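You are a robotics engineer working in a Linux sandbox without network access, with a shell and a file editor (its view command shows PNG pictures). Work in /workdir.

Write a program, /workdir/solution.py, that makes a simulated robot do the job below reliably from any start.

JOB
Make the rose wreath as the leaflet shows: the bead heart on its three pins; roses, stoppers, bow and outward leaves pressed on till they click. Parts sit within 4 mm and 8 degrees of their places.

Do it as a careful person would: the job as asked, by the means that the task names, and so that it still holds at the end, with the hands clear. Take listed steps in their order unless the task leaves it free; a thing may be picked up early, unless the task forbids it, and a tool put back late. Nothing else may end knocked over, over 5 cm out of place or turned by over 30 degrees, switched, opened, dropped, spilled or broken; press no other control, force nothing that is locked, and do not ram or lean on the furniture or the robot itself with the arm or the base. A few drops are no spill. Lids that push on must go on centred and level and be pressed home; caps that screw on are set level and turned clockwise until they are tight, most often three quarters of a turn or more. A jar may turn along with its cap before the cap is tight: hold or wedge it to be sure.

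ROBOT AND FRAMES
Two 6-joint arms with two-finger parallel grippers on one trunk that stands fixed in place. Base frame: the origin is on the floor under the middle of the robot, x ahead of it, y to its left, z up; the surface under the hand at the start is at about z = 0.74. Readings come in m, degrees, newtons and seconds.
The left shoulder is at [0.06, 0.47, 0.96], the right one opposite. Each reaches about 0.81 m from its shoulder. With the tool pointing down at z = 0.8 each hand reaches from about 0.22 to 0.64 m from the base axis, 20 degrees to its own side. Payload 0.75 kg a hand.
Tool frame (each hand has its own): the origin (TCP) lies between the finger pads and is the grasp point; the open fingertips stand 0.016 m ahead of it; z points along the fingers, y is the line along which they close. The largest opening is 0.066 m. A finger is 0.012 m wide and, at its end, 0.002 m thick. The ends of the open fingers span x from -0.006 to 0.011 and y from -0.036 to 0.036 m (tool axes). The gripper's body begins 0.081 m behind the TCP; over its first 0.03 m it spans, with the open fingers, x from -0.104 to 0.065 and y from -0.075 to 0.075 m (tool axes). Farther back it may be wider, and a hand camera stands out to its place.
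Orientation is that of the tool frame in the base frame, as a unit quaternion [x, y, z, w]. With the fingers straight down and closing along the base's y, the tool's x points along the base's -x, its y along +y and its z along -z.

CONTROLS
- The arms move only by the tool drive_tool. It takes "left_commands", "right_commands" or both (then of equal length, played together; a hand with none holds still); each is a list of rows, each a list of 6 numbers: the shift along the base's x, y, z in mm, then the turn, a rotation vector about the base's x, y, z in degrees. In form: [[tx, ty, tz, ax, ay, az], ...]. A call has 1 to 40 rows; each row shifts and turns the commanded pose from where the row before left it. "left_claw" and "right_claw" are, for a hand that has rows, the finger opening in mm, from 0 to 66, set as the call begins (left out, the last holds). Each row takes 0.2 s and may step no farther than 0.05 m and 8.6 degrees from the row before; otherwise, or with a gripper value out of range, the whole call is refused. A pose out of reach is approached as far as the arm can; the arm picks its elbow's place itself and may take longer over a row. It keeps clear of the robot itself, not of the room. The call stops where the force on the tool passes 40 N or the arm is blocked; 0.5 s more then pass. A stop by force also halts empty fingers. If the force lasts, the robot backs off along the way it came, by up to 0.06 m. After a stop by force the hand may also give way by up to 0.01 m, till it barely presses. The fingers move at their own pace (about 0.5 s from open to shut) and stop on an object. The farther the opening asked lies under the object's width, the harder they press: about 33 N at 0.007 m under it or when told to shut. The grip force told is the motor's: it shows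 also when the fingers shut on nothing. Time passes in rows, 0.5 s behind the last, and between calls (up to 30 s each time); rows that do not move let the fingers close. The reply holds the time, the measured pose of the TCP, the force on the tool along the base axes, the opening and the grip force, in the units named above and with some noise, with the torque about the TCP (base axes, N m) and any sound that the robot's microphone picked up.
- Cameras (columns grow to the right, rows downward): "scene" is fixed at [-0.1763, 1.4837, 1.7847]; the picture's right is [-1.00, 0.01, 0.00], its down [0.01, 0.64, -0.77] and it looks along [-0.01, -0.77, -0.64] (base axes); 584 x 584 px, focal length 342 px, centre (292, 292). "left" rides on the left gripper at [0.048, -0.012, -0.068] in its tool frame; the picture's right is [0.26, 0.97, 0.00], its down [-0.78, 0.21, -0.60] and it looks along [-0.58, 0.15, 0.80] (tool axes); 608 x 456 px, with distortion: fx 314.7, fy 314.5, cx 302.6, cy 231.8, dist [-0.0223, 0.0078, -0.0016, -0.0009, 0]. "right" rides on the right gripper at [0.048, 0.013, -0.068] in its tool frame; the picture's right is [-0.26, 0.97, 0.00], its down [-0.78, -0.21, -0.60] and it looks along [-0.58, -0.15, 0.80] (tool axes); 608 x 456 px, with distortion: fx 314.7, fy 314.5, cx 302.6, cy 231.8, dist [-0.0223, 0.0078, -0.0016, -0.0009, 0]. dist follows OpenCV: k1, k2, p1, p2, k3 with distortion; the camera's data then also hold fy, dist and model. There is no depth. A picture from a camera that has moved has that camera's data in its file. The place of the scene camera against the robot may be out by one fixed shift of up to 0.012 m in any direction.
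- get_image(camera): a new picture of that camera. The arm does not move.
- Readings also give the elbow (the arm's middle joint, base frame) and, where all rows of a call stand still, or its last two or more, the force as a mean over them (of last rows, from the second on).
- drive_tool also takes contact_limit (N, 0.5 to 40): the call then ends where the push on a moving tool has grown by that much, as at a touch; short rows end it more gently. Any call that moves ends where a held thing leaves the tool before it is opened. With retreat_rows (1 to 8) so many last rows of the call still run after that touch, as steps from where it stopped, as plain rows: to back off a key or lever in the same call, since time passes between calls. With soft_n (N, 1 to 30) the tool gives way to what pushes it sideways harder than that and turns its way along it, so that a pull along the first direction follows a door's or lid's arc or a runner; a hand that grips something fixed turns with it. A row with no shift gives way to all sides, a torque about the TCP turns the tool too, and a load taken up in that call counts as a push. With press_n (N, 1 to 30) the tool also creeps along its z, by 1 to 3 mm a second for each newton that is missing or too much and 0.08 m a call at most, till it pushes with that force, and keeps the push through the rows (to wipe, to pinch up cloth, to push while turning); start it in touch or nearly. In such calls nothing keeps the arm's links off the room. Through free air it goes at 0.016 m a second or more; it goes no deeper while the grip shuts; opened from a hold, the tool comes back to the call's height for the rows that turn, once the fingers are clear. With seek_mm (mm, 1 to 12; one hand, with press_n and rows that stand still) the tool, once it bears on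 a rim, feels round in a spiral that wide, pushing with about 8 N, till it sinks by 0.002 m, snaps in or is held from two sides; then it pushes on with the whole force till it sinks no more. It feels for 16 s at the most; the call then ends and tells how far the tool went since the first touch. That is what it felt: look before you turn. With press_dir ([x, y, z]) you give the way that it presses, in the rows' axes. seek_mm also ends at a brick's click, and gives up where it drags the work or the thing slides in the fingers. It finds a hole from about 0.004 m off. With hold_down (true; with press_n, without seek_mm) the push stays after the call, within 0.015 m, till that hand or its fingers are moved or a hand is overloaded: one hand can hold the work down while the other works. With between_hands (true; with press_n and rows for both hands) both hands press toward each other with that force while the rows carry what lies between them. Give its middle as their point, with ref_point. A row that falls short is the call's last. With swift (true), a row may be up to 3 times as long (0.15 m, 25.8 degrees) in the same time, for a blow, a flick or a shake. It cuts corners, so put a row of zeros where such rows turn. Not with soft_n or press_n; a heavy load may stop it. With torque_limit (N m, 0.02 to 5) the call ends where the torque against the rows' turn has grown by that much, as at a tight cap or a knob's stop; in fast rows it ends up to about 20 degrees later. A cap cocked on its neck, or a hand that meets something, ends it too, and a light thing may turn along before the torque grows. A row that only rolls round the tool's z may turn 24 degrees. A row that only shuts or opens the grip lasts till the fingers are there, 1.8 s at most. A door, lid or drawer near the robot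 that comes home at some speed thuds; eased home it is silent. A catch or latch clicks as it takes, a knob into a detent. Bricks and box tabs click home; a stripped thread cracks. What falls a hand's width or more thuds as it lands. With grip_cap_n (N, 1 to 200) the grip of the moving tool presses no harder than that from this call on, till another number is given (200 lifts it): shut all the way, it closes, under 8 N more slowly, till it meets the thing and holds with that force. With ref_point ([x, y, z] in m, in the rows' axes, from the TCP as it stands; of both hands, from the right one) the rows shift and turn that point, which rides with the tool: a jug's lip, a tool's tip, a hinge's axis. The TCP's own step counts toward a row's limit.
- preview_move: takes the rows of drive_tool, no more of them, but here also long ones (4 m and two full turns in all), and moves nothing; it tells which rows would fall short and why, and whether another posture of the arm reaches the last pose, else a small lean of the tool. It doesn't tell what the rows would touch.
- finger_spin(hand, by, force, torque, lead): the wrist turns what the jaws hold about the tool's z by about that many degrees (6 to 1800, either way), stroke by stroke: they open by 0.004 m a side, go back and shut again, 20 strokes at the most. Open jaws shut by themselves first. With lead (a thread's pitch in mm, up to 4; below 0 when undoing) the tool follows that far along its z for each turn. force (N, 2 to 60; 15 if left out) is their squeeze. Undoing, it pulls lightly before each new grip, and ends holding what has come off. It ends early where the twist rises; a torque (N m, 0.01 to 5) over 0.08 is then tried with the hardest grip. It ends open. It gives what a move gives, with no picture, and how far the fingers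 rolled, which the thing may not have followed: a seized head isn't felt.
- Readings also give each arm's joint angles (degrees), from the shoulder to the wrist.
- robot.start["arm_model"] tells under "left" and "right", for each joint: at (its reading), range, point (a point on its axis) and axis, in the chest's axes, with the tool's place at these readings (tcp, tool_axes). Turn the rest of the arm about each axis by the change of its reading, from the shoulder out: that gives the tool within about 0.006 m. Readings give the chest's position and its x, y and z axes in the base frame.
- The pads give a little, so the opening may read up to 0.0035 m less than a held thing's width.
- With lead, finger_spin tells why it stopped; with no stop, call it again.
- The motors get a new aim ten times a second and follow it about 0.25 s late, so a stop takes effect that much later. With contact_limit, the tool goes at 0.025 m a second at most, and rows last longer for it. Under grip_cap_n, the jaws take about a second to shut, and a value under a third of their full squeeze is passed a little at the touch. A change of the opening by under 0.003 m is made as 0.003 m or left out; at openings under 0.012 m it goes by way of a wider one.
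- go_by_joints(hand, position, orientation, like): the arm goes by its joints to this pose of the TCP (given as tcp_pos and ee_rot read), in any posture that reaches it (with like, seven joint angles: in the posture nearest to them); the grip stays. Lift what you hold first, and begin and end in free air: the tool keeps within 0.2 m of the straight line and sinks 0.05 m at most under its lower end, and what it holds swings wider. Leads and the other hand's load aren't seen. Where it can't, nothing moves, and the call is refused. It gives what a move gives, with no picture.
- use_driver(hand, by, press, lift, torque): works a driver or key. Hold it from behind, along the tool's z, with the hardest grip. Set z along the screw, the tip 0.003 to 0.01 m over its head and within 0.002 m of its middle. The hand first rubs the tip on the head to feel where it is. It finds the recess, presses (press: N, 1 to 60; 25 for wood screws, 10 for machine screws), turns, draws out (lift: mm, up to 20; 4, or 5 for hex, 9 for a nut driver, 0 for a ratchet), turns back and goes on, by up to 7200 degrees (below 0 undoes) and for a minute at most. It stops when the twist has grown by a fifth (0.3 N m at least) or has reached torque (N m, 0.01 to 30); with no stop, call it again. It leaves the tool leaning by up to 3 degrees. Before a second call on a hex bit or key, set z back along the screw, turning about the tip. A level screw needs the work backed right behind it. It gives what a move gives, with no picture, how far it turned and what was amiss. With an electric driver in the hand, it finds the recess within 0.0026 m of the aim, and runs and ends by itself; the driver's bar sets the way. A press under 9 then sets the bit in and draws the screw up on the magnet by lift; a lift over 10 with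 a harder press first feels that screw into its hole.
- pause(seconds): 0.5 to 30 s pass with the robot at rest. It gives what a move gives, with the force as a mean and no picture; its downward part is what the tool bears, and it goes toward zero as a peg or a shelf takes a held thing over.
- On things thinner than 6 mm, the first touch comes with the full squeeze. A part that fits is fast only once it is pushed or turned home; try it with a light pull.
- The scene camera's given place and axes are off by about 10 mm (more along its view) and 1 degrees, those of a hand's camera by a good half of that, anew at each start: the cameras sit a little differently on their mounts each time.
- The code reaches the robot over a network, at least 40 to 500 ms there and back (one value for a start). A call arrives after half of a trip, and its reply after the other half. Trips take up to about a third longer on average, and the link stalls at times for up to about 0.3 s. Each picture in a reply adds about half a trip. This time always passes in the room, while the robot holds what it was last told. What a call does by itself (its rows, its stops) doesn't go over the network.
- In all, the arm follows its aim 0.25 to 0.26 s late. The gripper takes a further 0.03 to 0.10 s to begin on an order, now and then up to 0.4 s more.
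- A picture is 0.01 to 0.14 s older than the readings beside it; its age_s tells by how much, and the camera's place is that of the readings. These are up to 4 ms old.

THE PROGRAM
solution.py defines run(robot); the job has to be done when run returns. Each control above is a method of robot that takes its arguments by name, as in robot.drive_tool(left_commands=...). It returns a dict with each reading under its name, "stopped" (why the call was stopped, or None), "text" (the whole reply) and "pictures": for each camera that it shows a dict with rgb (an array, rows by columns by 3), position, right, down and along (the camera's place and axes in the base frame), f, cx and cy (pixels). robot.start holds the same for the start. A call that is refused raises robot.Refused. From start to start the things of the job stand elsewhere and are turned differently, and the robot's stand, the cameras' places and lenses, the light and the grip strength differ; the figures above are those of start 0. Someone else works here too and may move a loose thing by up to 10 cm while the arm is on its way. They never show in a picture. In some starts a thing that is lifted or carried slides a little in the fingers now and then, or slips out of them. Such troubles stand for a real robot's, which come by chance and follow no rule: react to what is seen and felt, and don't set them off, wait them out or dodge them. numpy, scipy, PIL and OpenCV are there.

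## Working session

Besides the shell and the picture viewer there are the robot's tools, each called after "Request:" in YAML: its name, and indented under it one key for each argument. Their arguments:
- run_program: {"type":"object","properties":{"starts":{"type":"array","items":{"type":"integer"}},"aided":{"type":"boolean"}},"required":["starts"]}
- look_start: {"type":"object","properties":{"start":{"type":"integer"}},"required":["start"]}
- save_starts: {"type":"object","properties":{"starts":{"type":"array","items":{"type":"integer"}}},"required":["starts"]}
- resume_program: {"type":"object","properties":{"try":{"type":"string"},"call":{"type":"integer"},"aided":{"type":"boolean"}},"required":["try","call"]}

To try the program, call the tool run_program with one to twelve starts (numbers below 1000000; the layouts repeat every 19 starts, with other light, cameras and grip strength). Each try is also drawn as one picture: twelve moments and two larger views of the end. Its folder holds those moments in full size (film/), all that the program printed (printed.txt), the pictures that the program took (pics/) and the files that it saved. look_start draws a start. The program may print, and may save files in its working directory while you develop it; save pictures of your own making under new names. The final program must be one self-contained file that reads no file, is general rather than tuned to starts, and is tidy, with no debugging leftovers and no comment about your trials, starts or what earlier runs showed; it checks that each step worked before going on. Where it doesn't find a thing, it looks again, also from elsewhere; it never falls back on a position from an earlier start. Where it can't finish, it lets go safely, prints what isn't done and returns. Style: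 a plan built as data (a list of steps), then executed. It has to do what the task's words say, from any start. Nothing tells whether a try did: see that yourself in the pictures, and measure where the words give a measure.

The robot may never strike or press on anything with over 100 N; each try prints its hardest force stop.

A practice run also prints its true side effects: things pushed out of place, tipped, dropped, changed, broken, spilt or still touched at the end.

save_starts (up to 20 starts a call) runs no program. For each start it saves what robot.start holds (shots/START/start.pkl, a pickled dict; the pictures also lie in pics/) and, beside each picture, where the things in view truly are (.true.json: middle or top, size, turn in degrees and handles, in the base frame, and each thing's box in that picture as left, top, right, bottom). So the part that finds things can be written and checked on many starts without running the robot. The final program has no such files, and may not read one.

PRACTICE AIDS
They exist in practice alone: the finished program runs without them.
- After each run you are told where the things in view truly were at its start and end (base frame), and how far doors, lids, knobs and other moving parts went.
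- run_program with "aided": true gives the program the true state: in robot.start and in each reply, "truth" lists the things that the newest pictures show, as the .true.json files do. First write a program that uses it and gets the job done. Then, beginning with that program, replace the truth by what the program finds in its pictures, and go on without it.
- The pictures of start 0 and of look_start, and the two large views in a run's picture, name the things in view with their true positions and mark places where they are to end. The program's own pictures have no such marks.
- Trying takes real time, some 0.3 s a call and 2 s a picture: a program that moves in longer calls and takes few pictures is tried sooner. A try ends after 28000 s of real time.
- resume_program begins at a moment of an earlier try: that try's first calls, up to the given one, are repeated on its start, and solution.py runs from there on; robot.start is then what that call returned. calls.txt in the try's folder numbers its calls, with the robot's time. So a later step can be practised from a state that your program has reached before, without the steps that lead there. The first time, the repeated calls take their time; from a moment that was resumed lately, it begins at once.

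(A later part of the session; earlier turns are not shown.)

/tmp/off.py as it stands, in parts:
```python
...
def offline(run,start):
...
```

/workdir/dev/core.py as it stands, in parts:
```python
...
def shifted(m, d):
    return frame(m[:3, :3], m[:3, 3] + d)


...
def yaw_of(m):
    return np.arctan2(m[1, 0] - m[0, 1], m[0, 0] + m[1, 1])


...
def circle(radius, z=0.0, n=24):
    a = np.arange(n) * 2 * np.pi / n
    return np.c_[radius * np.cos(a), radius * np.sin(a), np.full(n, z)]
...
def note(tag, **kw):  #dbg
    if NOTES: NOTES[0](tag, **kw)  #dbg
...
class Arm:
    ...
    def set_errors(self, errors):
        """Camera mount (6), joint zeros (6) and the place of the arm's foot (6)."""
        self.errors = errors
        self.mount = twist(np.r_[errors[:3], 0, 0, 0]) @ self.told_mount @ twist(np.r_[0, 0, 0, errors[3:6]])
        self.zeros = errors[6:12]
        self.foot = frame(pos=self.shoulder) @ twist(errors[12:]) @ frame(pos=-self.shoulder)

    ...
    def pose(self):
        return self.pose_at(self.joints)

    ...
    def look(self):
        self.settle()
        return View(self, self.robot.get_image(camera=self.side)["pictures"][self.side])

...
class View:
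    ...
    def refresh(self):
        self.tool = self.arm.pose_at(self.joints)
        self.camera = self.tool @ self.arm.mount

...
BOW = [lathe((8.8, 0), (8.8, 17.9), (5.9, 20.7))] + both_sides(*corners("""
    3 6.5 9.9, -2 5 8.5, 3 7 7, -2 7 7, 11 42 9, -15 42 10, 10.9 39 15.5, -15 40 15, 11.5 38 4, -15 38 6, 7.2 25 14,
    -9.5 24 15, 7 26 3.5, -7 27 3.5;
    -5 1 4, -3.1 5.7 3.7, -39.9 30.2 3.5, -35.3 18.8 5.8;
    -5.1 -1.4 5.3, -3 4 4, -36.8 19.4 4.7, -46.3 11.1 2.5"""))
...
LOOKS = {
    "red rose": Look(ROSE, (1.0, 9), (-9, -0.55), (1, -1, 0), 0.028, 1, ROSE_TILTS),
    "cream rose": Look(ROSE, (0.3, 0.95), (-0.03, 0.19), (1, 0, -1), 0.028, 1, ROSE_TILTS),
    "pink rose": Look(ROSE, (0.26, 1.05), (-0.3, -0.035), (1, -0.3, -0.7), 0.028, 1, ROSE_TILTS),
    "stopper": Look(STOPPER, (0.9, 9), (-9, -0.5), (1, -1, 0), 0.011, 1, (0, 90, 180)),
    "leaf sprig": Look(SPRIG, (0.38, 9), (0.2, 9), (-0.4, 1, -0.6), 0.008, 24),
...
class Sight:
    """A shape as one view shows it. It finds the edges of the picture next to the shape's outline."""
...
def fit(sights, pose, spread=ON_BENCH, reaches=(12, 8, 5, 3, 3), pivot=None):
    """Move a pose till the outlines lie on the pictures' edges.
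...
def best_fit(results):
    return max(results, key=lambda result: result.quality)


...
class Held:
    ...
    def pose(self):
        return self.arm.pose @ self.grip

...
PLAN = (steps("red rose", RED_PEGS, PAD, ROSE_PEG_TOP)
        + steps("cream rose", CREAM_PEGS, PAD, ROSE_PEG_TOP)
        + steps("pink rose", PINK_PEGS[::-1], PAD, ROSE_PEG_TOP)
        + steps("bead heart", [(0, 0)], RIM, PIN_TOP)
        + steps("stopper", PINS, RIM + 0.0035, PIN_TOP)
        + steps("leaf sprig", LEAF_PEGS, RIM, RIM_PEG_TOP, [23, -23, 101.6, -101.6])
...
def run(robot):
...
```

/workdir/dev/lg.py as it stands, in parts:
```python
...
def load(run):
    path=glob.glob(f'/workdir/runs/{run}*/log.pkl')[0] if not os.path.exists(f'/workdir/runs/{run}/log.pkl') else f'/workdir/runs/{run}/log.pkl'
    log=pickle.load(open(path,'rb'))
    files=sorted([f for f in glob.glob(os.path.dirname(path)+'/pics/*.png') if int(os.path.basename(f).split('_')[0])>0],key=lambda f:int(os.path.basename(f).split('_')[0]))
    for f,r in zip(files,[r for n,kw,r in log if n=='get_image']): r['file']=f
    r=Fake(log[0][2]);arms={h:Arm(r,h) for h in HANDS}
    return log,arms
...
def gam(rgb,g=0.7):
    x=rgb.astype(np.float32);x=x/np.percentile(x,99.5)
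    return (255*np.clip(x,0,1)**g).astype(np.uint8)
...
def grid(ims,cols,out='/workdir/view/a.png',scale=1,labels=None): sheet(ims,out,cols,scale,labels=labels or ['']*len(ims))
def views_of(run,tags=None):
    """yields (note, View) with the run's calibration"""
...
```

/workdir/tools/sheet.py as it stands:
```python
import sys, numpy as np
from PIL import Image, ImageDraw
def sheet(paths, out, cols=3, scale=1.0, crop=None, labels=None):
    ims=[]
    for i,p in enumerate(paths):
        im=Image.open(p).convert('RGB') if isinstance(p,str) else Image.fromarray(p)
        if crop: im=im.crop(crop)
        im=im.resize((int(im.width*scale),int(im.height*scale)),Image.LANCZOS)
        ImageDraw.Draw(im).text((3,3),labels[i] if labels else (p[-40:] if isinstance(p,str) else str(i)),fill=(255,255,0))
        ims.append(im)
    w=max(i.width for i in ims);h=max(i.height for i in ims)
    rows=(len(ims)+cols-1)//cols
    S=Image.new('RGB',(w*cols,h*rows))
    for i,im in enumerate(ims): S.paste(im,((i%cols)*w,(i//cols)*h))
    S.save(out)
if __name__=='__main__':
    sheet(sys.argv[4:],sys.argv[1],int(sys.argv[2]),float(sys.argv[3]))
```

Request:
run_program:
  starts: [2109,2110,2111,2112,2113,2114,2115,2117]

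```text
start 2109: the program ran to its end; ended at 496 s after 320 calls; force stops 0; side effects: none; picture: runs/045_start2109/film.png
truly, at the start (base frame, m): pegged heart form middle [0.392, 0.17, 0.762], turned -90.0 degrees; leaf sprig middle [0.28, 0.443, 0.75], turned -76.0 degrees; leaf sprig middle [0.264, 0.244, 0.75], turned -80.0 degrees; leaf sprig middle [0.57, 0.576, 0.75], turned -151.0 degrees; leaf sprig middle [0.594, 0.311, 0.75], turned 27.0 degrees; eyelet bead heart middle [0.373, 0.52, 0.747], turned -88.0 degrees; cream silk rose middle [0.378, -0.063, 0.76], turned -17.0 degrees; cream silk rose middle [0.261, -0.055, 0.76], turned -43.0 degrees; cream silk rose middle [0.555, -0.237, 0.76], turned -19.0 degrees; pink silk rose middle [0.261, -0.135, 0.76], turned 51.0 degrees; pink silk rose middle [0.445, -0.245, 0.76], turned 2.0 degrees; red silk rose middle [0.238, -0.227, 0.76], turned 146.0 degrees; red silk rose middle [0.378, -0.136, 0.76], turned 170.0 degrees; pink silk rose middle [0.606, -0.157, 0.76], turned -16.0 degrees; pink silk rose middle [0.576, -0.078, 0.76], turned -92.0 degrees; pink silk rose middle [0.347, -0.216, 0.76], turned -53.0 degrees
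truly, at the end (base frame, m): pegged heart form middle [0.391, 0.174, 0.762], turned -89.0 degrees; leaf sprig middle [0.421, 0.004, 0.774], turned 170.0 degrees; leaf sprig middle [0.414, 0.343, 0.774], turned 12.0 degrees; leaf sprig middle [0.542, 0.072, 0.774], turned -110.0 degrees; leaf sprig middle [0.538, 0.282, 0.774], turned -67.0 degrees; eyelet bead heart middle [0.373, 0.52, 0.747], turned -88.0 degrees; cream silk rose middle [0.378, -0.063, 0.76], turned -17.0 degrees; cream silk rose middle [0.261, -0.055, 0.76], turned -43.0 degrees; cream silk rose middle [0.555, -0.237, 0.76], turned -19.0 degrees; pink silk rose middle [0.261, -0.135, 0.76], turned 51.0 degrees; red silk rose middle [0.238, -0.227, 0.76], turned 146.0 degrees; red silk rose middle [0.378, -0.136, 0.76], turned 170.0 degrees; pink silk rose middle [0.606, -0.157, 0.76], turned -16.0 degrees; pink silk rose middle [0.576, -0.078, 0.76], turned -92.0 degrees; pink silk rose middle [0.347, -0.216, 0.76], turned -53.0 degrees; red stopper middle [0.699, 0.424, 0.75], turned 164.0 degrees

start 2110: the program ran to its end; ended at 574 s after 338 calls; force stops 0; side effects: none; picture: runs/045_start2110/film.png
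truly, at the start (base frame, m): pegged heart form middle [0.392, -0.03, 0.762], turned -90.0 degrees; leaf sprig middle [0.255, 0.224, 0.75], turned -85.0 degrees; leaf sprig middle [0.278, 0.097, 0.75], turned -130.0 degrees; leaf sprig middle [0.572, 0.328, 0.75], turned -7.0 degrees; leaf sprig middle [0.706, 0.455, 0.75], turned -48.0 degrees; eyelet bead heart middle [0.372, 0.332, 0.747], turned -90.0 degrees; cream silk rose middle [0.334, -0.337, 0.76], turned -75.0 degrees; cream silk rose middle [0.234, -0.251, 0.76], turned -43.0 degrees; cream silk rose middle [0.545, -0.384, 0.76], turned 67.0 degrees; pink silk rose middle [0.502, -0.303, 0.76], turned -175.0 degrees; pink silk rose middle [0.426, -0.27, 0.76], turned 47.0 degrees; red silk rose middle [0.542, -0.474, 0.76], turned 153.0 degrees; red silk rose middle [0.601, -0.196, 0.76], turned 38.0 degrees; pink silk rose middle [0.334, -0.254, 0.76], turned -117.0 degrees; pink silk rose middle [0.251, -0.376, 0.76], turned -109.0 degrees; pink silk rose middle [0.246, -0.451, 0.76], turned 5.0 degrees
truly, at the end (base frame, m): pegged heart form middle [0.393, -0.028, 0.762], turned -90.0 degrees; leaf sprig middle [0.417, 0.141, 0.774], turned 12.0 degrees; leaf sprig middle [0.543, -0.132, 0.774], turned -113.0 degrees; leaf sprig middle [0.542, 0.079, 0.774], turned -67.0 degrees; leaf sprig middle [0.421, -0.198, 0.774], turned 167.0 degrees; eyelet bead heart middle [0.372, 0.332, 0.747], turned -90.0 degrees; cream silk rose middle [0.334, -0.337, 0.76], turned -75.0 degrees; cream silk rose middle [0.234, -0.251, 0.76], turned -43.0 degrees; cream silk rose middle [0.545, -0.384, 0.76], turned 67.0 degrees; pink silk rose middle [0.502, -0.303, 0.76], turned -175.0 degrees; pink silk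 rose middle [0.426, -0.27, 0.76], turned 47.0 degrees; red silk rose middle [0.542, -0.474, 0.76], turned 153.0 degrees; red silk rose middle [0.601, -0.196, 0.76], turned 38.0 degrees; pink silk rose middle [0.334, -0.254, 0.76], turned -117.0 degrees; pink silk rose middle [0.251, -0.376, 0.76], turned -109.0 degrees; pink silk rose middle [0.246, -0.451, 0.76], turned 5.0 degrees

start 2111: the program ran to its end; ended at 1247 s after 646 calls; force stops 0; side effects: none; picture: runs/045_start2111/film.png
truly, at the start (base frame, m): pegged heart form middle [0.356, 0.07, 0.762], turned -90.0 degrees; leaf sprig middle [0.256, 0.297, 0.75], turned -84.0 degrees; leaf sprig middle [0.255, 0.177, 0.75], turned -132.0 degrees; leaf sprig middle [0.524, 0.342, 0.75], turned 121.0 degrees; leaf sprig middle [0.56, 0.517, 0.75], turned -77.0 degrees; eyelet bead heart middle [0.34, 0.427, 0.747], turned -87.0 degrees; cream silk rose middle [0.503, -0.315, 0.76], turned 10.0 degrees; cream silk rose middle [0.358, -0.179, 0.76], turned -157.0 degrees; cream silk rose middle [0.425, -0.326, 0.76], turned -3.0 degrees; pink silk rose middle [0.246, -0.208, 0.76], turned -179.0 degrees; pink silk rose middle [0.558, -0.123, 0.76], turned -20.0 degrees; red silk rose middle [0.235, -0.363, 0.76], turned -21.0 degrees; red silk rose middle [0.436, -0.185, 0.76], turned -108.0 degrees; pink silk rose middle [0.523, -0.236, 0.76], turned 54.0 degrees; pink silk rose middle [0.61, -0.314, 0.76], turned -6.0 degrees; pink silk rose middle [0.317, -0.348, 0.76], turned -44.0 degrees
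truly, at the end (base frame, m): pegged heart form middle [0.352, 0.069, 0.762], turned -89.0 degrees; leaf sprig middle [0.375, 0.238, 0.774], turned 12.0 degrees; leaf sprig middle [0.383, -0.101, 0.774], turned 169.0 degrees; leaf sprig middle [0.5, 0.177, 0.774], turned -66.0 degrees; leaf sprig middle [0.504, -0.033, 0.774], turned -111.0 degrees; eyelet bead heart middle [0.34, 0.427, 0.747], turned -87.0 degrees; cream silk rose middle [0.503, -0.315, 0.76], turned 10.0 degrees; cream silk rose middle [0.358, -0.179, 0.76], turned -157.0 degrees; cream silk rose middle [0.425, -0.326, 0.76], turned -3.0 degrees; pink silk rose middle [0.246, -0.208, 0.76], turned -179.0 degrees; pink silk rose middle [0.558, -0.123, 0.76], turned -20.0 degrees; red silk rose middle [0.235, -0.363, 0.76], turned -21.0 degrees; red silk rose middle [0.436, -0.185, 0.76], turned -108.0 degrees; pink silk rose middle [0.523, -0.236, 0.76], turned 54.0 degrees; pink silk rose middle [0.61, -0.314, 0.76], turned -6.0 degrees; pink silk rose middle [0.317, -0.348, 0.76], turned -44.0 degrees

start 2112: the program ran to its end; ended at 455 s after 291 calls; force stops 0; side effects: none; picture: runs/045_start2112/film.png
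truly, at the start (base frame, m): pegged heart form middle [0.392, 0.07, 0.762], turned -90.0 degrees; leaf sprig middle [0.352, 0.399, 0.75], turned -108.0 degrees; leaf sprig middle [0.305, 0.189, 0.75], turned -101.0 degrees; leaf sprig middle [0.636, 0.54, 0.75], turned 14.0 degrees; leaf sprig middle [0.573, 0.425, 0.75], turned -90.0 degrees; eyelet bead heart middle [0.37, 0.408, 0.747], turned -90.0 degrees; cream silk rose middle [0.429, -0.146, 0.76], turned -80.0 degrees; cream silk rose middle [0.25, -0.233, 0.76], turned 95.0 degrees; cream silk rose middle [0.529, -0.189, 0.76], turned 88.0 degrees; pink silk rose middle [0.597, -0.284, 0.76], turned 150.0 degrees; pink silk rose middle [0.633, -0.183, 0.76], turned -17.0 degrees; red silk rose middle [0.288, -0.315, 0.76], turned 160.0 degrees; red silk rose middle [0.372, -0.38, 0.76], turned -81.0 degrees; pink silk rose middle [0.339, -0.167, 0.76], turned -118.0 degrees; pink silk rose middle [0.258, -0.145, 0.76], turned -2.0 degrees; pink silk rose middle [0.44, -0.228, 0.76], turned 159.0 degrees
truly, at the end (base frame, m): pegged heart form middle [0.394, 0.069, 0.762], turned -91.0 degrees; leaf sprig middle [0.421, 0.237, 0.774], turned 11.0 degrees; leaf sprig middle [0.544, 0.174, 0.774], turned -67.0 degrees; leaf sprig middle [0.419, -0.101, 0.774], turned 169.0 degrees; leaf sprig middle [0.542, -0.037, 0.774], turned -112.0 degrees; eyelet bead heart middle [0.37, 0.408, 0.747], turned -90.0 degrees; cream silk rose middle [0.427, -0.154, 0.76], turned -78.0 degrees; cream silk rose middle [0.25, -0.233, 0.76], turned 95.0 degrees; cream silk rose middle [0.529, -0.189, 0.76], turned 88.0 degrees; pink silk rose middle [0.597, -0.284, 0.76], turned 150.0 degrees; pink silk rose middle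 [0.633, -0.183, 0.76], turned -17.0 degrees; red silk rose middle [0.288, -0.315, 0.76], turned 160.0 degrees; red silk rose middle [0.372, -0.38, 0.76], turned -81.0 degrees; pink silk rose middle [0.339, -0.167, 0.76], turned -118.0 degrees; pink silk rose middle [0.258, -0.145, 0.76], turned -2.0 degrees; pink silk rose middle [0.44, -0.228, 0.76], turned 159.0 degrees

start 2113: the program ran to its end; ended at 547 s after 345 calls; force stops 0; side effects: none; picture: runs/045_start2113/film.png
truly, at the start (base frame, m): pegged heart form middle [0.392, 0.07, 0.762], turned -90.0 degrees; leaf sprig middle [0.255, 0.32, 0.75], turned -80.0 degrees; leaf sprig middle [0.327, 0.215, 0.75], turned -84.0 degrees; leaf sprig middle [0.577, 0.467, 0.75], turned 90.0 degrees; leaf sprig middle [0.536, 0.309, 0.75], turned 84.0 degrees; eyelet bead heart middle [0.355, 0.415, 0.747], turned -89.0 degrees; cream silk rose middle [0.515, -0.327, 0.76], turned 85.0 degrees; cream silk rose middle [0.323, -0.151, 0.76], turned 156.0 degrees; cream silk rose middle [0.467, -0.176, 0.76], turned 166.0 degrees; pink silk rose middle [0.299, -0.282, 0.76], turned 71.0 degrees; pink silk rose middle [0.394, -0.22, 0.76], turned 94.0 degrees; red silk rose middle [0.336, -0.359, 0.76], turned 154.0 degrees; red silk rose middle [0.602, -0.284, 0.76], turned 101.0 degrees; pink silk rose middle [0.552, -0.167, 0.76], turned -25.0 degrees; pink silk rose middle [0.521, -0.252, 0.76], turned 114.0 degrees; pink silk rose middle [0.443, -0.293, 0.76], turned 171.0 degrees
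truly, at the end (base frame, m): pegged heart form middle [0.386, 0.076, 0.762], turned -90.0 degrees; leaf sprig middle [0.411, 0.245, 0.774], turned 11.0 degrees; leaf sprig middle [0.535, 0.183, 0.774], turned -66.0 degrees; leaf sprig middle [0.415, -0.094, 0.774], turned 169.0 degrees; leaf sprig middle [0.536, -0.028, 0.774], turned -113.0 degrees; eyelet bead heart middle [0.355, 0.415, 0.747], turned -89.0 degrees; cream silk rose middle [0.515, -0.327, 0.76], turned 85.0 degrees; cream silk rose middle [0.323, -0.151, 0.76], turned 156.0 degrees; cream silk rose middle [0.467, -0.176, 0.76], turned 166.0 degrees; pink silk rose middle [0.299, -0.282, 0.76], turned 71.0 degrees; pink silk rose middle [0.394, -0.22, 0.76], turned 94.0 degrees; red silk rose middle [0.336, -0.359, 0.76], turned 154.0 degrees; red silk rose middle [0.602, -0.284, 0.76], turned 101.0 degrees; pink silk rose middle [0.552, -0.167, 0.76], turned -25.0 degrees; pink silk rose middle [0.521, -0.252, 0.76], turned 114.0 degrees; pink silk rose middle [0.443, -0.293, 0.76], turned 171.0 degrees

start 2114: the program ran to its end; ended at 549 s after 321 calls; force stops 0; side effects: none; picture: runs/045_start2114/film.png
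truly, at the start (base frame, m): pegged heart form middle [0.392, 0.07, 0.762], turned -90.0 degrees; leaf sprig middle [0.243, 0.331, 0.75], turned -92.0 degrees; leaf sprig middle [0.253, 0.175, 0.75], turned -113.0 degrees; leaf sprig middle [0.562, 0.541, 0.75], turned -53.0 degrees; leaf sprig middle [0.562, 0.356, 0.75], turned 14.0 degrees; eyelet bead heart middle [0.354, 0.424, 0.747], turned -87.0 degrees; cream silk rose middle [0.349, -0.191, 0.76], turned -107.0 degrees; cream silk rose middle [0.354, -0.398, 0.76], turned -125.0 degrees; pink silk rose middle [0.465, -0.151, 0.76], turned 86.0 degrees; red silk rose middle [0.439, -0.271, 0.76], turned -30.0 degrees; pink silk rose middle [0.596, -0.338, 0.76], turned -10.0 degrees; pink silk rose middle [0.548, -0.228, 0.76], turned -4.0 degrees; pink silk rose middle [0.351, -0.285, 0.76], turned -38.0 degrees; pink silk rose middle [0.462, -0.37, 0.76], turned -171.0 degrees; red stopper middle [0.553, 0.431, 0.75], turned 150.0 degrees; red stopper middle [0.429, 0.389, 0.75], turned -66.0 degrees
truly, at the end (base frame, m): pegged heart form middle [0.388, 0.074, 0.762], turned -90.0 degrees; leaf sprig middle [0.414, 0.243, 0.774], turned 12.0 degrees; leaf sprig middle [0.415, -0.096, 0.774], turned 168.0 degrees; leaf sprig middle [0.538, -0.03, 0.774], turned -112.0 degrees; leaf sprig middle [0.538, 0.18, 0.774], turned -67.0 degrees; eyelet bead heart middle [0.354, 0.424, 0.747], turned -87.0 degrees; cream silk rose middle [0.349, -0.191, 0.76], turned -107.0 degrees; cream silk rose middle [0.256, -0.156, 0.76], turned -40.0 degrees; cream silk rose middle [0.354, -0.398, 0.76], turned -125.0 degrees; pink silk rose middle [0.255, -0.239, 0.76], turned 43.0 degrees; pink silk rose middle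 [0.465, -0.151, 0.76], turned 86.0 degrees; red silk rose middle [0.254, -0.337, 0.76], turned 104.0 degrees; red silk rose middle [0.439, -0.271, 0.76], turned -30.0 degrees; pink silk rose middle [0.596, -0.338, 0.76], turned -10.0 degrees; pink silk rose middle [0.548, -0.228, 0.76], turned -4.0 degrees; pink silk rose middle [0.351, -0.285, 0.76], turned -38.0 degrees

start 2115: the program ran to its end; ended at 569 s after 307 calls; force stops 0; side effects: none; picture: runs/045_start2115/film.png
truly, at the start (base frame, m): pegged heart form middle [0.392, 0.07, 0.762], turned -90.0 degrees; leaf sprig middle [0.251, 0.328, 0.75], turned -87.0 degrees; leaf sprig middle [0.294, 0.219, 0.75], turned -63.0 degrees; leaf sprig middle [0.548, 0.531, 0.75], turned -16.0 degrees; leaf sprig middle [0.598, 0.251, 0.75], turned 164.0 degrees; eyelet bead heart middle [0.37, 0.408, 0.747], turned -90.0 degrees; cream silk rose middle [0.345, -0.26, 0.76], turned 1.0 degrees; cream silk rose middle [0.482, -0.231, 0.76], turned 5.0 degrees; cream silk rose middle [0.565, -0.254, 0.76], turned -30.0 degrees; pink silk rose middle [0.268, -0.235, 0.76], turned 45.0 degrees; pink silk rose middle [0.399, -0.35, 0.76], turned 106.0 degrees; red silk rose middle [0.307, -0.324, 0.76], turned 176.0 degrees; red silk rose middle [0.594, -0.166, 0.76], turned 5.0 degrees; pink silk rose middle [0.308, -0.152, 0.76], turned -91.0 degrees; pink silk rose middle [0.646, -0.324, 0.76], turned 62.0 degrees; pink silk rose middle [0.397, -0.172, 0.76], turned -59.0 degrees
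truly, at the end (base frame, m): pegged heart form middle [0.386, 0.08, 0.762], turned -89.0 degrees; leaf sprig middle [0.406, 0.249, 0.774], turned 13.0 degrees; leaf sprig middle [0.532, 0.19, 0.774], turned -66.0 degrees; leaf sprig middle [0.538, -0.021, 0.774], turned -113.0 degrees; leaf sprig middle [0.419, -0.089, 0.774], turned 173.0 degrees; eyelet bead heart middle [0.37, 0.408, 0.747], turned -90.0 degrees; cream silk rose middle [0.345, -0.26, 0.76], turned 1.0 degrees; cream silk rose middle [0.482, -0.231, 0.76], turned 5.0 degrees; cream silk rose middle [0.565, -0.254, 0.76], turned -30.0 degrees; pink silk rose middle [0.268, -0.235, 0.76], turned 45.0 degrees; pink silk rose middle [0.399, -0.35, 0.76], turned 106.0 degrees; red silk rose middle [0.307, -0.324, 0.76], turned 176.0 degrees; red silk rose middle [0.594, -0.166, 0.76], turned 5.0 degrees; pink silk rose middle [0.308, -0.152, 0.76], turned -91.0 degrees; pink silk rose middle [0.646, -0.324, 0.76], turned 62.0 degrees; pink silk rose middle [0.397, -0.172, 0.76], turned -59.0 degrees

start 2117: the program ran to its end; ended at 485 s after 292 calls; force stops 0; side effects: none; picture: runs/045_start2117/film.png
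truly, at the start (base frame, m): pegged heart form middle [0.392, 0.07, 0.762], turned -90.0 degrees; leaf sprig middle [0.248, 0.315, 0.75], turned -99.0 degrees; leaf sprig middle [0.284, 0.184, 0.75], turned -96.0 degrees; leaf sprig middle [0.53, 0.524, 0.75], turned 87.0 degrees; leaf sprig middle [0.541, 0.395, 0.75], turned 154.0 degrees; eyelet bead heart middle [0.359, 0.421, 0.747], turned -91.0 degrees; cream silk rose middle [0.359, -0.233, 0.76], turned 15.0 degrees; cream silk rose middle [0.489, -0.276, 0.76], turned -3.0 degrees; cream silk rose middle [0.349, -0.165, 0.76], turned -85.0 degrees; pink silk rose middle [0.596, -0.058, 0.76], turned -75.0 degrees; pink silk rose middle [0.285, -0.348, 0.76], turned -128.0 degrees; red silk rose middle [0.487, -0.183, 0.76], turned 65.0 degrees; red silk rose middle [0.596, -0.365, 0.76], turned -97.0 degrees; pink silk rose middle [0.555, -0.282, 0.76], turned -80.0 degrees; pink silk rose middle [0.603, -0.146, 0.76], turned -164.0 degrees; pink silk rose middle [0.357, -0.335, 0.76], turned 172.0 degrees
truly, at the end (base frame, m): pegged heart form middle [0.389, 0.074, 0.762], turned -89.0 degrees; leaf sprig middle [0.419, -0.096, 0.774], turned 170.0 degrees; leaf sprig middle [0.537, 0.182, 0.774], turned -67.0 degrees; leaf sprig middle [0.412, 0.243, 0.774], turned 12.0 degrees; leaf sprig middle [0.541, -0.028, 0.774], turned -110.0 degrees; eyelet bead heart middle [0.359, 0.421, 0.747], turned -91.0 degrees; cream silk rose middle [0.359, -0.233, 0.76], turned 15.0 degrees; cream silk rose middle [0.489, -0.276, 0.76], turned -3.0 degrees; cream silk rose middle [0.349, -0.165, 0.76], turned -85.0 degrees; pink silk rose middle [0.596, -0.058, 0.76], turned -75.0 degrees; pink silk rose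 middle [0.285, -0.348, 0.76], turned -128.0 degrees; red silk rose middle [0.487, -0.183, 0.76], turned 65.0 degrees; red silk rose middle [0.596, -0.365, 0.76], turned -97.0 degrees; pink silk rose middle [0.555, -0.282, 0.76], turned -80.0 degrees; pink silk rose middle [0.603, -0.146, 0.76], turned -164.0 degrees; pink silk rose middle [0.357, -0.335, 0.76], turned 172.0 degrees
```

```bash
cd /workdir; for r in runs/045_*; do echo "== $r"; grep -E "^(leaf sprig \[|bow \[|TROUBLE|FAILED|Not done|The wreath)|skew|   true|points|turned" $r/out.txt | sed -E 's/^(leaf sprig|bow) (\[[^]]*\]) (left|right).*lean ([0-9.]+) via (None)?.*/@\1 \3 l\4 \5/; s/   +/ /g; s/\] rot/] r/; s/points (\S+) \[.*\] q/points \1 q/; s/turned \[[^]]*\] r \[[^,]*,[^,]*,([^]]*)\].*/turned\1/; s/(TROUBLE .{0,70}).*/\1/' | tr '\n' ' ' | tr '@' '\n' | grep -E "skew|TROUBLE" ; done
```

```text
== runs/045_start2109
leaf sprig left l8.0 None  skew -5.46  true 7.37 0.83  w 14.8 z 5.13   turned 1.5  points 0.61 q 0.94 166 
leaf sprig left l16.0 None  skew 0.0  true -2.33 0.86 masked w 14.8 z 6.66   points 2.62 q 0.93 109 
leaf sprig left l0.0 None  skew -7.8  true 7.93 0.83  w 14.8 z 6.3   turned -0.5  points 0.65 q 0.94 159 
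leaf sprig left l0.0 None TROUBLE the fingers did not get down to the leaf sprig call 202 [(None, 'snap' 
leaf sprig left l0.0 None  skew -6.73  true 7.61 0.89  w 14.8 z 6.02   turned 1.0  points 0.02 q 0.95 117 
bow left l0.0 None  skew -5.8  true 5.54 0.73  w 17.7 z 6.91   turned -0.5  points 0.14 q 0.84 305 The wreath is finished. 
== runs/045_start2110
leaf sprig left l10.0 None  skew 0.0  true 1.13 0.75  w 14.6 z 7.47   points 0.39 q 0.95 150 
leaf sprig right l10.0 None TROUBLE the leaf sprig is no longer where it was call 130 [(None, '', 0.034, [ 
leaf sprig right l8.0 None  skew -0.0  true -0.89 0.88  w 14.8 z 6.83   points 0.0 q 0.96 115 
leaf sprig left l0.0 None  skew -0.0  true -0.09 0.79  w 14.8 z 6.76   points 0.72 q 0.94 159 
leaf sprig right l0.0 None  skew -0.0  true 0.08 0.89  w 14.8 z 7.1   points 0.53 q 0.93 121 
bow right l0.0 None  skew -0.0  true 0.14 0.79  w 17.8 z 4.84   points 0.48 q 0.88 309 The wreath is finished. 
== runs/045_start2111
leaf sprig left l0.0 None  skew 6.49  true -5.9 0.9  w 14.8 z 7.86   turned 0.0  points 1.07 q 0.95 117 
leaf sprig left l22.0 None  skew 0.0  true -0.83 0.84 masked w 14.6 z 0.21 snap  points 0.08 q 0.95 101 
leaf sprig left l0.0 None  skew 5.94  true -6.03 0.83  w 14.8 z 6.8   turned 0.0  points 0.06 q 0.95 150 
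leaf sprig right l0.0 None  skew 6.26  true -6.29 0.8  w 14.8 z 6.55   turned 0.5  points 0.08 q 0.96 143 
bow right l0.0 None  skew -6.05 TROUBLE the bow meets something above its peg call 284 [(None, '', 0.0176, [0. 
bow right l0.0 None  skew 6.01  true -8.01 0.0  w 17.6 z 7.55   skew 7.76 TROUBLE the bow meets something above its peg call 383 [(None, '', 0.0176, [0. 
bow right l0.0 None  skew -6.58 TROUBLE the bow meets something above its peg call 457 [(None, '', 0.0178, [0. 
bow right l0.0 None  skew 7.2 TROUBLE the bow meets something above its peg call 530 [(None, '', 0.0178, [0. 
bow right l0.0 None  skew -5.63  true 8.72 0.31  w 17.6 z 9.49   points 8.24 q 0.68 329 Not done: a bow points 8 degrees off 
== runs/045_start2112
leaf sprig left l0.0 None  skew -0.0  true -0.68 0.84  w 14.9 z 6.51   points 0.91 q 0.95 152 
leaf sprig left l27.0 None  skew 0.0  true -0.77 0.87 masked w 14.9 z 2.9   points 1.95 q 0.95 100 
leaf sprig left l0.0 None  skew -0.0  true 0.21 0.91  w 14.9 z 8.36   points 0.55 q 0.93 86 
leaf sprig right l0.0 None  skew -0.0  true -1.76 0.73  w 14.9 z 8.12   points 0.97 q 0.94 102 
bow left l0.0 None  skew 0.0  true 0.01 0.78  w 17.8 z 3.95   points 0.38 q 0.87 329 The wreath is finished. 
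== runs/045_start2113
leaf sprig left l0.0 None  skew 6.02  true -6.66 0.79  w 14.7 z 9.55   turned -0.6  points 0.99 q 0.95 162 
leaf sprig left l27.0 None  skew 0.0  true 0.32 0.84 masked w 14.9 z 1.61   points 0.15 q 0.94 107 
leaf sprig left l0.0 None TROUBLE the fingers did not close on the leaf sprig call 184 [(None, 'snap', 0 
leaf sprig left l0.0 None  skew -6.17  true 5.83 0.82  w 14.9 z 8.12   turned -0.6  points 0.6 q 0.95 136 
leaf sprig right l0.0 None  skew -7.4  true 6.02 0.89  w 14.9 z 5.84   turned -1.0  points 0.45 q 0.95 109 
bow left l0.0 None  skew 6.92  true -6.87 0.7  w 17.8 z 6.35   turned 0.3  points 0.78 q 0.86 344 The wreath is finished. 
== runs/045_start2114
leaf sprig left l0.0 None TROUBLE the leaf sprig is no longer where it was call 94 [(None, '', 0.034, [0 
leaf sprig left l0.0 None  skew -0.0  true 0.34 0.81  w 14.8 z 7.93   points 0.06 q 0.96 166 
leaf sprig left l27.0 None  skew 0.0  true 2.88 0.72 masked w 14.6 z 2.62   points 1.39 q 0.96 95 
leaf sprig left l8.0 None  skew 0.0  true 2.49 0.73  w 14.8 z 7.13   turned 1.7  points 0.9 q 0.95 152 
leaf sprig right l0.0 None  skew -0.0  true 0.13 0.84  w 14.9 z 7.55   points 0.33 q 0.96 148 
bow left l8.0 None  skew -0.0  true -0.02 0.73  w 17.9 z 7.24   points 0.48 q 0.86 308 The wreath is finished. 
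== runs/045_start2115
leaf sprig left l0.0 None  skew -6.35  true 6.22 0.86  w 14.8 z 8.89   turned -0.4  points 0.22 q 0.95 141 
leaf sprig left l32.0 None  skew 0.0  true -10.64 0.73 masked w 14.6 z 2.44   points 1.56 q 0.94 101 
leaf sprig left l0.0 None  skew -7.96  true 8.0 0.85  w 14.8 z 5.69   turned -0.2  points 0.37 q 0.94 112 
leaf sprig left l22.0 None  skew 0.0  true -2.7 0.93 masked w 14.6 z 6.23   points 2.89 q 0.94 110 
bow right l8.0 None  skew -4.96  true 4.74 0.7  w 17.9 z 3.64   turned -0.2  points 0.08 q 0.85 328 The wreath is finished. 
== runs/045_start2117
leaf sprig left l0.0 None  skew -6.64  true 6.03 0.83  w 14.8 z 5.6   turned -1.2  points 1.1 q 0.96 164 
leaf sprig left l32.0 None  skew 0.0  true -4.3 0.87 masked w 14.8 z 2.04   points 2.1 q 0.95 84 
leaf sprig left l0.0 None  skew -6.52  true 6.99 0.84  w 14.8 z 7.3   turned 0.2  points 0.11 q 0.96 157 
leaf sprig right l0.0 None  skew -7.7  true 7.67 0.84  w 14.8 z 8.78   turned -0.5  points 0.39 q 0.96 155 
bow right l8.0 None  skew -4.8  true 4.58 0.8  w 17.8 z 9.31   turned -0.1  points 0.34 q 0.87 293 The wreath is finished. 
```

```bash
cd /workdir; grep -n "^bow" runs/045_start2111/out.txt | head -3; awk '/^bow \[/{c++} c>=1&&c<=2' runs/045_start2111/out.txt | cut -c1-230 | head -90
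```

```text
93:bow [-126.0, 0.0] right from [262.58, -64.39] cost 6.39 lean 0.0 via None call 249
118:bow: the bow meets something above its peg
125:bow [-126.0, 0.0] right from [260.97, -58.11] cost 6.42 lean 0.0 via None call 327
bow [-126.0, 0.0] right from [262.58, -64.39] cost 6.39 lean 0.0 via None call 249
   inspect [-0.94, 0.46] 0.85 262
   at [-0.52, 0.1, 1.49] 0.6 
   shut [-1.06, -0.57, 0.21] [-0.04, 0.09, 1.97] 0.65 w 11.5 g 32.8 grip [1.81, 0.55, 28.21]
   roll -1.44 0.74
   held [0.28, -0.35, -2.53] [-0.01, 0.01, 1.44] q 0.65 0.76 123 w 11.1
   roll -1.45 0.73
   held [0.27, -0.36, -2.51] [-0.01, 0.01, 1.45] q 0.63 0.75 123 w 11.1
   form [0.21, 0.74] 0.55 q 0.76 73
   skew -6.05
     near [4.53, -2.84, 22.68] rot [-0.1, -1.0, -0.2] F [1.4, -0.4, 1.7] 
     near [4.59, -0.72, 19.49] rot [0.5, -1.0, -0.5] F [2.8, 0.7, 2.2] 
     in [4.67, 0.04, 13.53] rot [0.8, -1.1, -0.5] F [2.2, -2.8, 7.5] 
     more [4.49, 0.56, 12.97] rot [1.0, -1.2, -0.4] F [3.3, 1.4, 12.8] 
     near [4.81, -0.61, 16.11] rot [0.6, -1.2, -0.6] F [5.8, 7.3, -2.0] 
     near [4.38, -1.14, 20.09] rot [0.5, -1.2, -0.6] F [5.3, 5.1, -2.3] 
     in [4.49, -0.54, 13.67] rot [0.4, -1.2, -0.3] F [4.2, -2.4, 3.0] 
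     more [4.26, -0.32, 13.11] rot [0.6, -1.4, 0.1] F [5.7, 2.1, 8.9] 
     near [3.72, -1.22, 21.09] rot [0.5, -1.3, -0.0] F [6.0, 5.2, -1.9] 
     near [3.55, -1.5, 21.26] rot [0.4, -1.4, -0.4] F [6.0, 0.5, 0.9] 
     in [4.19, -0.99, 19.21] rot [0.6, -1.5, -0.3] F 0 
     more [4.19, -0.9, 18.91] rot [0.6, -1.5, -0.3] F 0 
     near [1.17, -1.56, 28.41] rot [0.2, -1.4, -0.1] F [5.3, 0.6, -2.4] 
     in [2.49, 3.92, 20.51] rot [1.4, -2.0, -0.0] F [5.9, -1.3, 4.4] 
     more [2.7, 3.97, 20.14] rot [1.5, -2.0, -0.0] F 0 
bow: the bow meets something above its peg
TROUBLE the bow meets something above its peg call 284 [(None, '', 0.0176, [0.218, 0.077, 0.814])]
   form [0.58, 0.09] 0.54 q 0.85 502
   strays bow [(np.float32(0.278), [264.0, -58.0]), (np.float32(0.045), [336.0, -550.0]), (np.float32(0.008), [368.0, -548.0]), (np.float32(0.0), [494.0, -524.0]), (np.float32(0.0), [744.0, -204.0])]
survey {'red rose': [[244, -362], [440, -184]], 'cream rose': [[508, -312], [428, -324], [358, -178]], 'pink rose': [[248, -212], [322, -346], [614, -312], [526, -232], [428, -400], [560, -120]], 'bead heart': [[326, 428]], 'leaf 
   flat [0, np.float64(0.83), np.float64(0.57), np.float64(0.57), np.float64(0.48), np.float64(0.57), np.float64(0.46), np.float64(0.27), np.float64(0.57), np.float64(0.57), np.float64(0.48)]
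EXAMINE bow [254.11, -59.83] 3 tilt 0.0 [-0.0, 0.0] score 0.83 call 327
bow [-126.0, 0.0] right from [260.97, -58.11] cost 6.42 lean 0.0 via None call 327
   inspect [0.66, -0.09] 0.88 318
   at [-0.95, 0.6, 1.68] 0.6 
   shut [-0.47, 0.82, -0.23] [0.05, -0.16, -0.48] 0.67 w 11.3 g 33.1 grip [2.57, 0.58, 28.36]
   roll -0.2 0.66
   held [0.18, -1.05, -3.1] [0.0, -0.0, 0.19] q 0.68 0.69 316 w 11.1
   roll -0.38 0.68
   held [0.23, -1.05, -2.71] [0.0, -0.0, 0.36] q 0.7 0.72 317 w 11.1
   form [-0.4, -0.37] 0.66 q 0.81 421
   skew 6.01
     near [4.82, -0.3, 21.03] rot [-0.1, -0.2, -0.2] F [0.1, -7.4, 1.9] 
     near [4.62, -0.1, 20.73] rot [-0.1, -0.2, -0.2] F [2.5, -2.7, 1.3] 
     in [4.93, 1.75, 13.6] rot [-0.1, -0.4, -0.5] F [1.5, -6.6, 7.0] 
     more [4.73, 1.91, 13.62] rot [-0.0, -0.4, -0.6] F [3.3, -2.1, 10.4] 
     near [4.13, 0.57, 16.74] rot [-0.5, -0.5, -0.3] F [4.8, 3.6, -3.4] 
     near [3.37, -1.16, 20.45] rot [-1.0, -0.6, -0.5] F [5.6, 4.1, -3.2] 
     in [3.93, -0.78, 15.33] rot [-1.1, -0.8, -0.1] F [4.2, -6.4, 4.2] 
     more [4.42, 0.18, 13.67] rot [-0.7, -0.9, -0.1] F [4.4, -3.0, 5.5] 
     near [1.87, -1.09, 21.2] rot [-1.2, -0.7, -0.3] F [5.8, 4.7, -2.8] 
     in [1.63, 3.2, 16.61] rot [-0.4, -0.8, -0.2] F [4.4, -0.4, 3.7] 
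     more [2.04, 2.3, 14.48] rot [-0.5, -1.0, -0.1] F [3.5, -2.1, 5.3] 
     near [-0.2, 0.63, 19.5] rot [-1.1, -0.9, 0.1] F [4.4, 1.9, -2.8] 
     in [-19.0, 4.79, 12.23] rot [-0.8, -0.3, 1.6] F [-0.6, -3.0, 0.7] 
     more [-20.25, 2.49, 7.66] rot [-1.5, 0.0, 1.6] F [-1.1, -3.8, 0.9] 
   roll 0.0 0.0
   true -8.01 0.0  w 17.6 z 7.55 
     down [-21.27, 2.42, 7.24] rot [-1.6, 0.1, 7.7] F 0 
     press 4 [-22.28, 2.99, 6.08] rot [-1.5, 0.3, 7.6] F 0 
     press 8 [-22.37, 2.88, 5.78] rot [-1.5, 0.3, 7.8] F 0 
     press 12 [-22.38, 2.72, 5.56] rot [-1.6, 0.3, 7.8] F 0 
     press 16 [-22.38, 2.41, 5.27] rot [-1.6, 0.3, 7.8] F 0 
     press 20 [-22.38, 2.31, 5.07] rot [-1.6, 0.3, 7.8] F 0 
     press 24 [-22.27, 2.11, 4.87] rot [-1.6, 0.3, 7.8] F [1.1, 1.3, 1.5] 
     press 28 [-22.18, 1.95, 4.75] rot [-1.7, 0.3, 7.8] F 0 
     press 32 [-22.18, 1.84, 4.65] rot [-1.7, 0.3, 7.8] F 0 
   roll -3.35 0.2
   held [0.13, -0.69, 1.85] [-0.0, -0.03, 3.35] q 0.17 0.17 384 w 17.6
   roll -4.24 0.19
   held [0.11, -0.64, 1.11] [0.0, -0.04, 4.24] q 0.12 0.15 383 w 17.6
   form [0.04, 0.16] 0.62 q 0.85 366
   skew 7.76
     near [-0.5, 1.73, 22.88] rot [-0.0, 0.7, 0.1] F [-1.4, -5.3, 0.5] 
     in [0.09, 4.08, 20.02] rot [0.3, 0.5, 0.4] F [-1.4, -3.7, 12.5] 
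     more [0.09, 4.08, 20.02] rot [0.3, 0.5, 0.4] F [-2.3, -6.8, 13.6] 
bow: the bow meets something above its peg
TROUBLE the bow meets something above its peg call 383 [(None, '', 0.0176, [0.221, 0.077, 0.814])]
   form [0.91, -0.18] 0.5 q 0.85 708
   strays bow [(np.float32(0.272), [272.0, -58.0]), (np.float32(0.043), [340.0, -556.0]), (np.float32(0.005), [472.0, -544.0]), (np.float32(0.004), [486.0, -538.0]), (np.float32(0.003), [370.0, -548.0])]
survey {'red rose': [[242, -362], [440, -182]], 'cream rose': [[508, -312], [430, -324], [358, -176]], 'pink rose': [[324, -346], [526, -230], [428, -398], [614, -310], [560, -120], [248, -212]], 'bead heart': [[326, 429]], 'leaf 
   flat [0, np.float64(0.83), np.float64(0.56), np.float64(0.56), np.float64(0.49), np.float64(0.57), np.float64(0.47), np.float64(0.26), np.float64(0.56), np.float64(0.56), np.float64(0.47)]
EXAMINE bow [262.96, -60.51] 3 tilt 0.0 [0.0, 0.0] score 0.83 call 427
```

```bash
cd /workdir; cat > /tmp/b2111.py <<'E'
import sys
sys.path.insert(0,'/workdir/dev')
from lg import *
V,arms,form=views_of('045_start2111',('carried','threaded','left'))
V=[v for v in V if v.note.get('kind')=='bow']
for v in V:
    print(v.n,v.note['tag'],v.tool[:3,3],v.note['seat'][:3,3] if 'seat' in v.note else '')
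S=[v for v in V if v.note['tag']!='carried']
grid([gam(v.raw) for v in [V[1]]+S],2,labels=[f"{v.n} {v.note['tag']}" for v in [V[1]]+S])
E
python3 /tmp/b2111.py; cat > /tmp/bx.py <<'E'
import sys
sys.path.insert(0,'/tmp')
from off import *
from multiprocessing import Pool
def one(run):
    start=int(run.split('start')[1]);st,arms,V=offline(run,start)
    errs,form=pickle.load(open(f'/tmp/cal_{run}.pkl','rb'))
    for a,e in zip(arms.values(),errs): a.set_errors(e)
    v=V[-1];v.refresh();look=LOOKS['bow']
    r=best_fit(fit([Sight(v,BOW,look.mix)],shifted(form@PLAN[-1].slot,s),np.array([.005,.005,.0005,.005,.005,.1]),(16,12,8,5,3)) for s in [(0,0,0),*circle(0.01,n=6),*circle(0.022,n=8)])
    return run,round((form@PLAN[-1].slot)[0,3],3),round(r.pose[0,3],3),'yaw %.1f q%.2f'%(np.degrees(yaw_of(r.pose)),r.quality)
if __name__=='__main__':
    for r in Pool(4).map(one,sorted(os.path.basename(p) for p in glob.glob('/workdir/runs/041_*'))): print(*r)
E
python3 /tmp/bx.py
```

```text
264 carried [0.2308 0.0804 0.9024] 
267 carried [0.2292 0.0721 0.8472] 
341 carried [0.2393 0.0387 0.8958] 
344 carried [0.238  0.0455 0.8487] 
361 threaded [0.1998 0.0761 0.8016] [0.2178 0.0728 0.763 ]
374 carried [0.2347 0.0477 0.9239] 
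378 carried [0.2352 0.0364 0.8501] 
440 carried [0.2321 0.0792 0.8853] 
447 carried [0.233  0.0881 0.8383] 
509 carried [0.2911 0.0409 0.8973] 
516 carried [0.2155 0.0695 0.8383] 
584 carried [0.2407 0.0078 0.8985] 
587 carried [0.2353 0.0365 0.8415] 
612 threaded [0.2177 0.073  0.802 ] [0.218  0.0731 0.763 ]
630 left [0.2193 0.0709 0.8523] 
041_start119 0.254 0.25 yaw -0.8 q0.83
041_start120 0.256 0.247 yaw -1.0 q0.83
041_start121 0.25 0.247 yaw 2.0 q0.87
041_start122 0.262 0.258 yaw -0.7 q0.85
041_start123 0.259 0.258 yaw 0.5 q0.85
041_start124 0.253 0.251 yaw 1.7 q0.87
041_start125 0.261 0.26 yaw 1.8 q0.85
041_start126 0.255 0.251 yaw 1.0 q0.85
041_start127 0.251 0.243 yaw -3.4 q0.84
041_start128 0.255 0.253 yaw -1.2 q0.85
041_start129 0.259 0.257 yaw -0.2 q0.86
041_start131 0.253 0.254 yaw -2.5 q0.88
```

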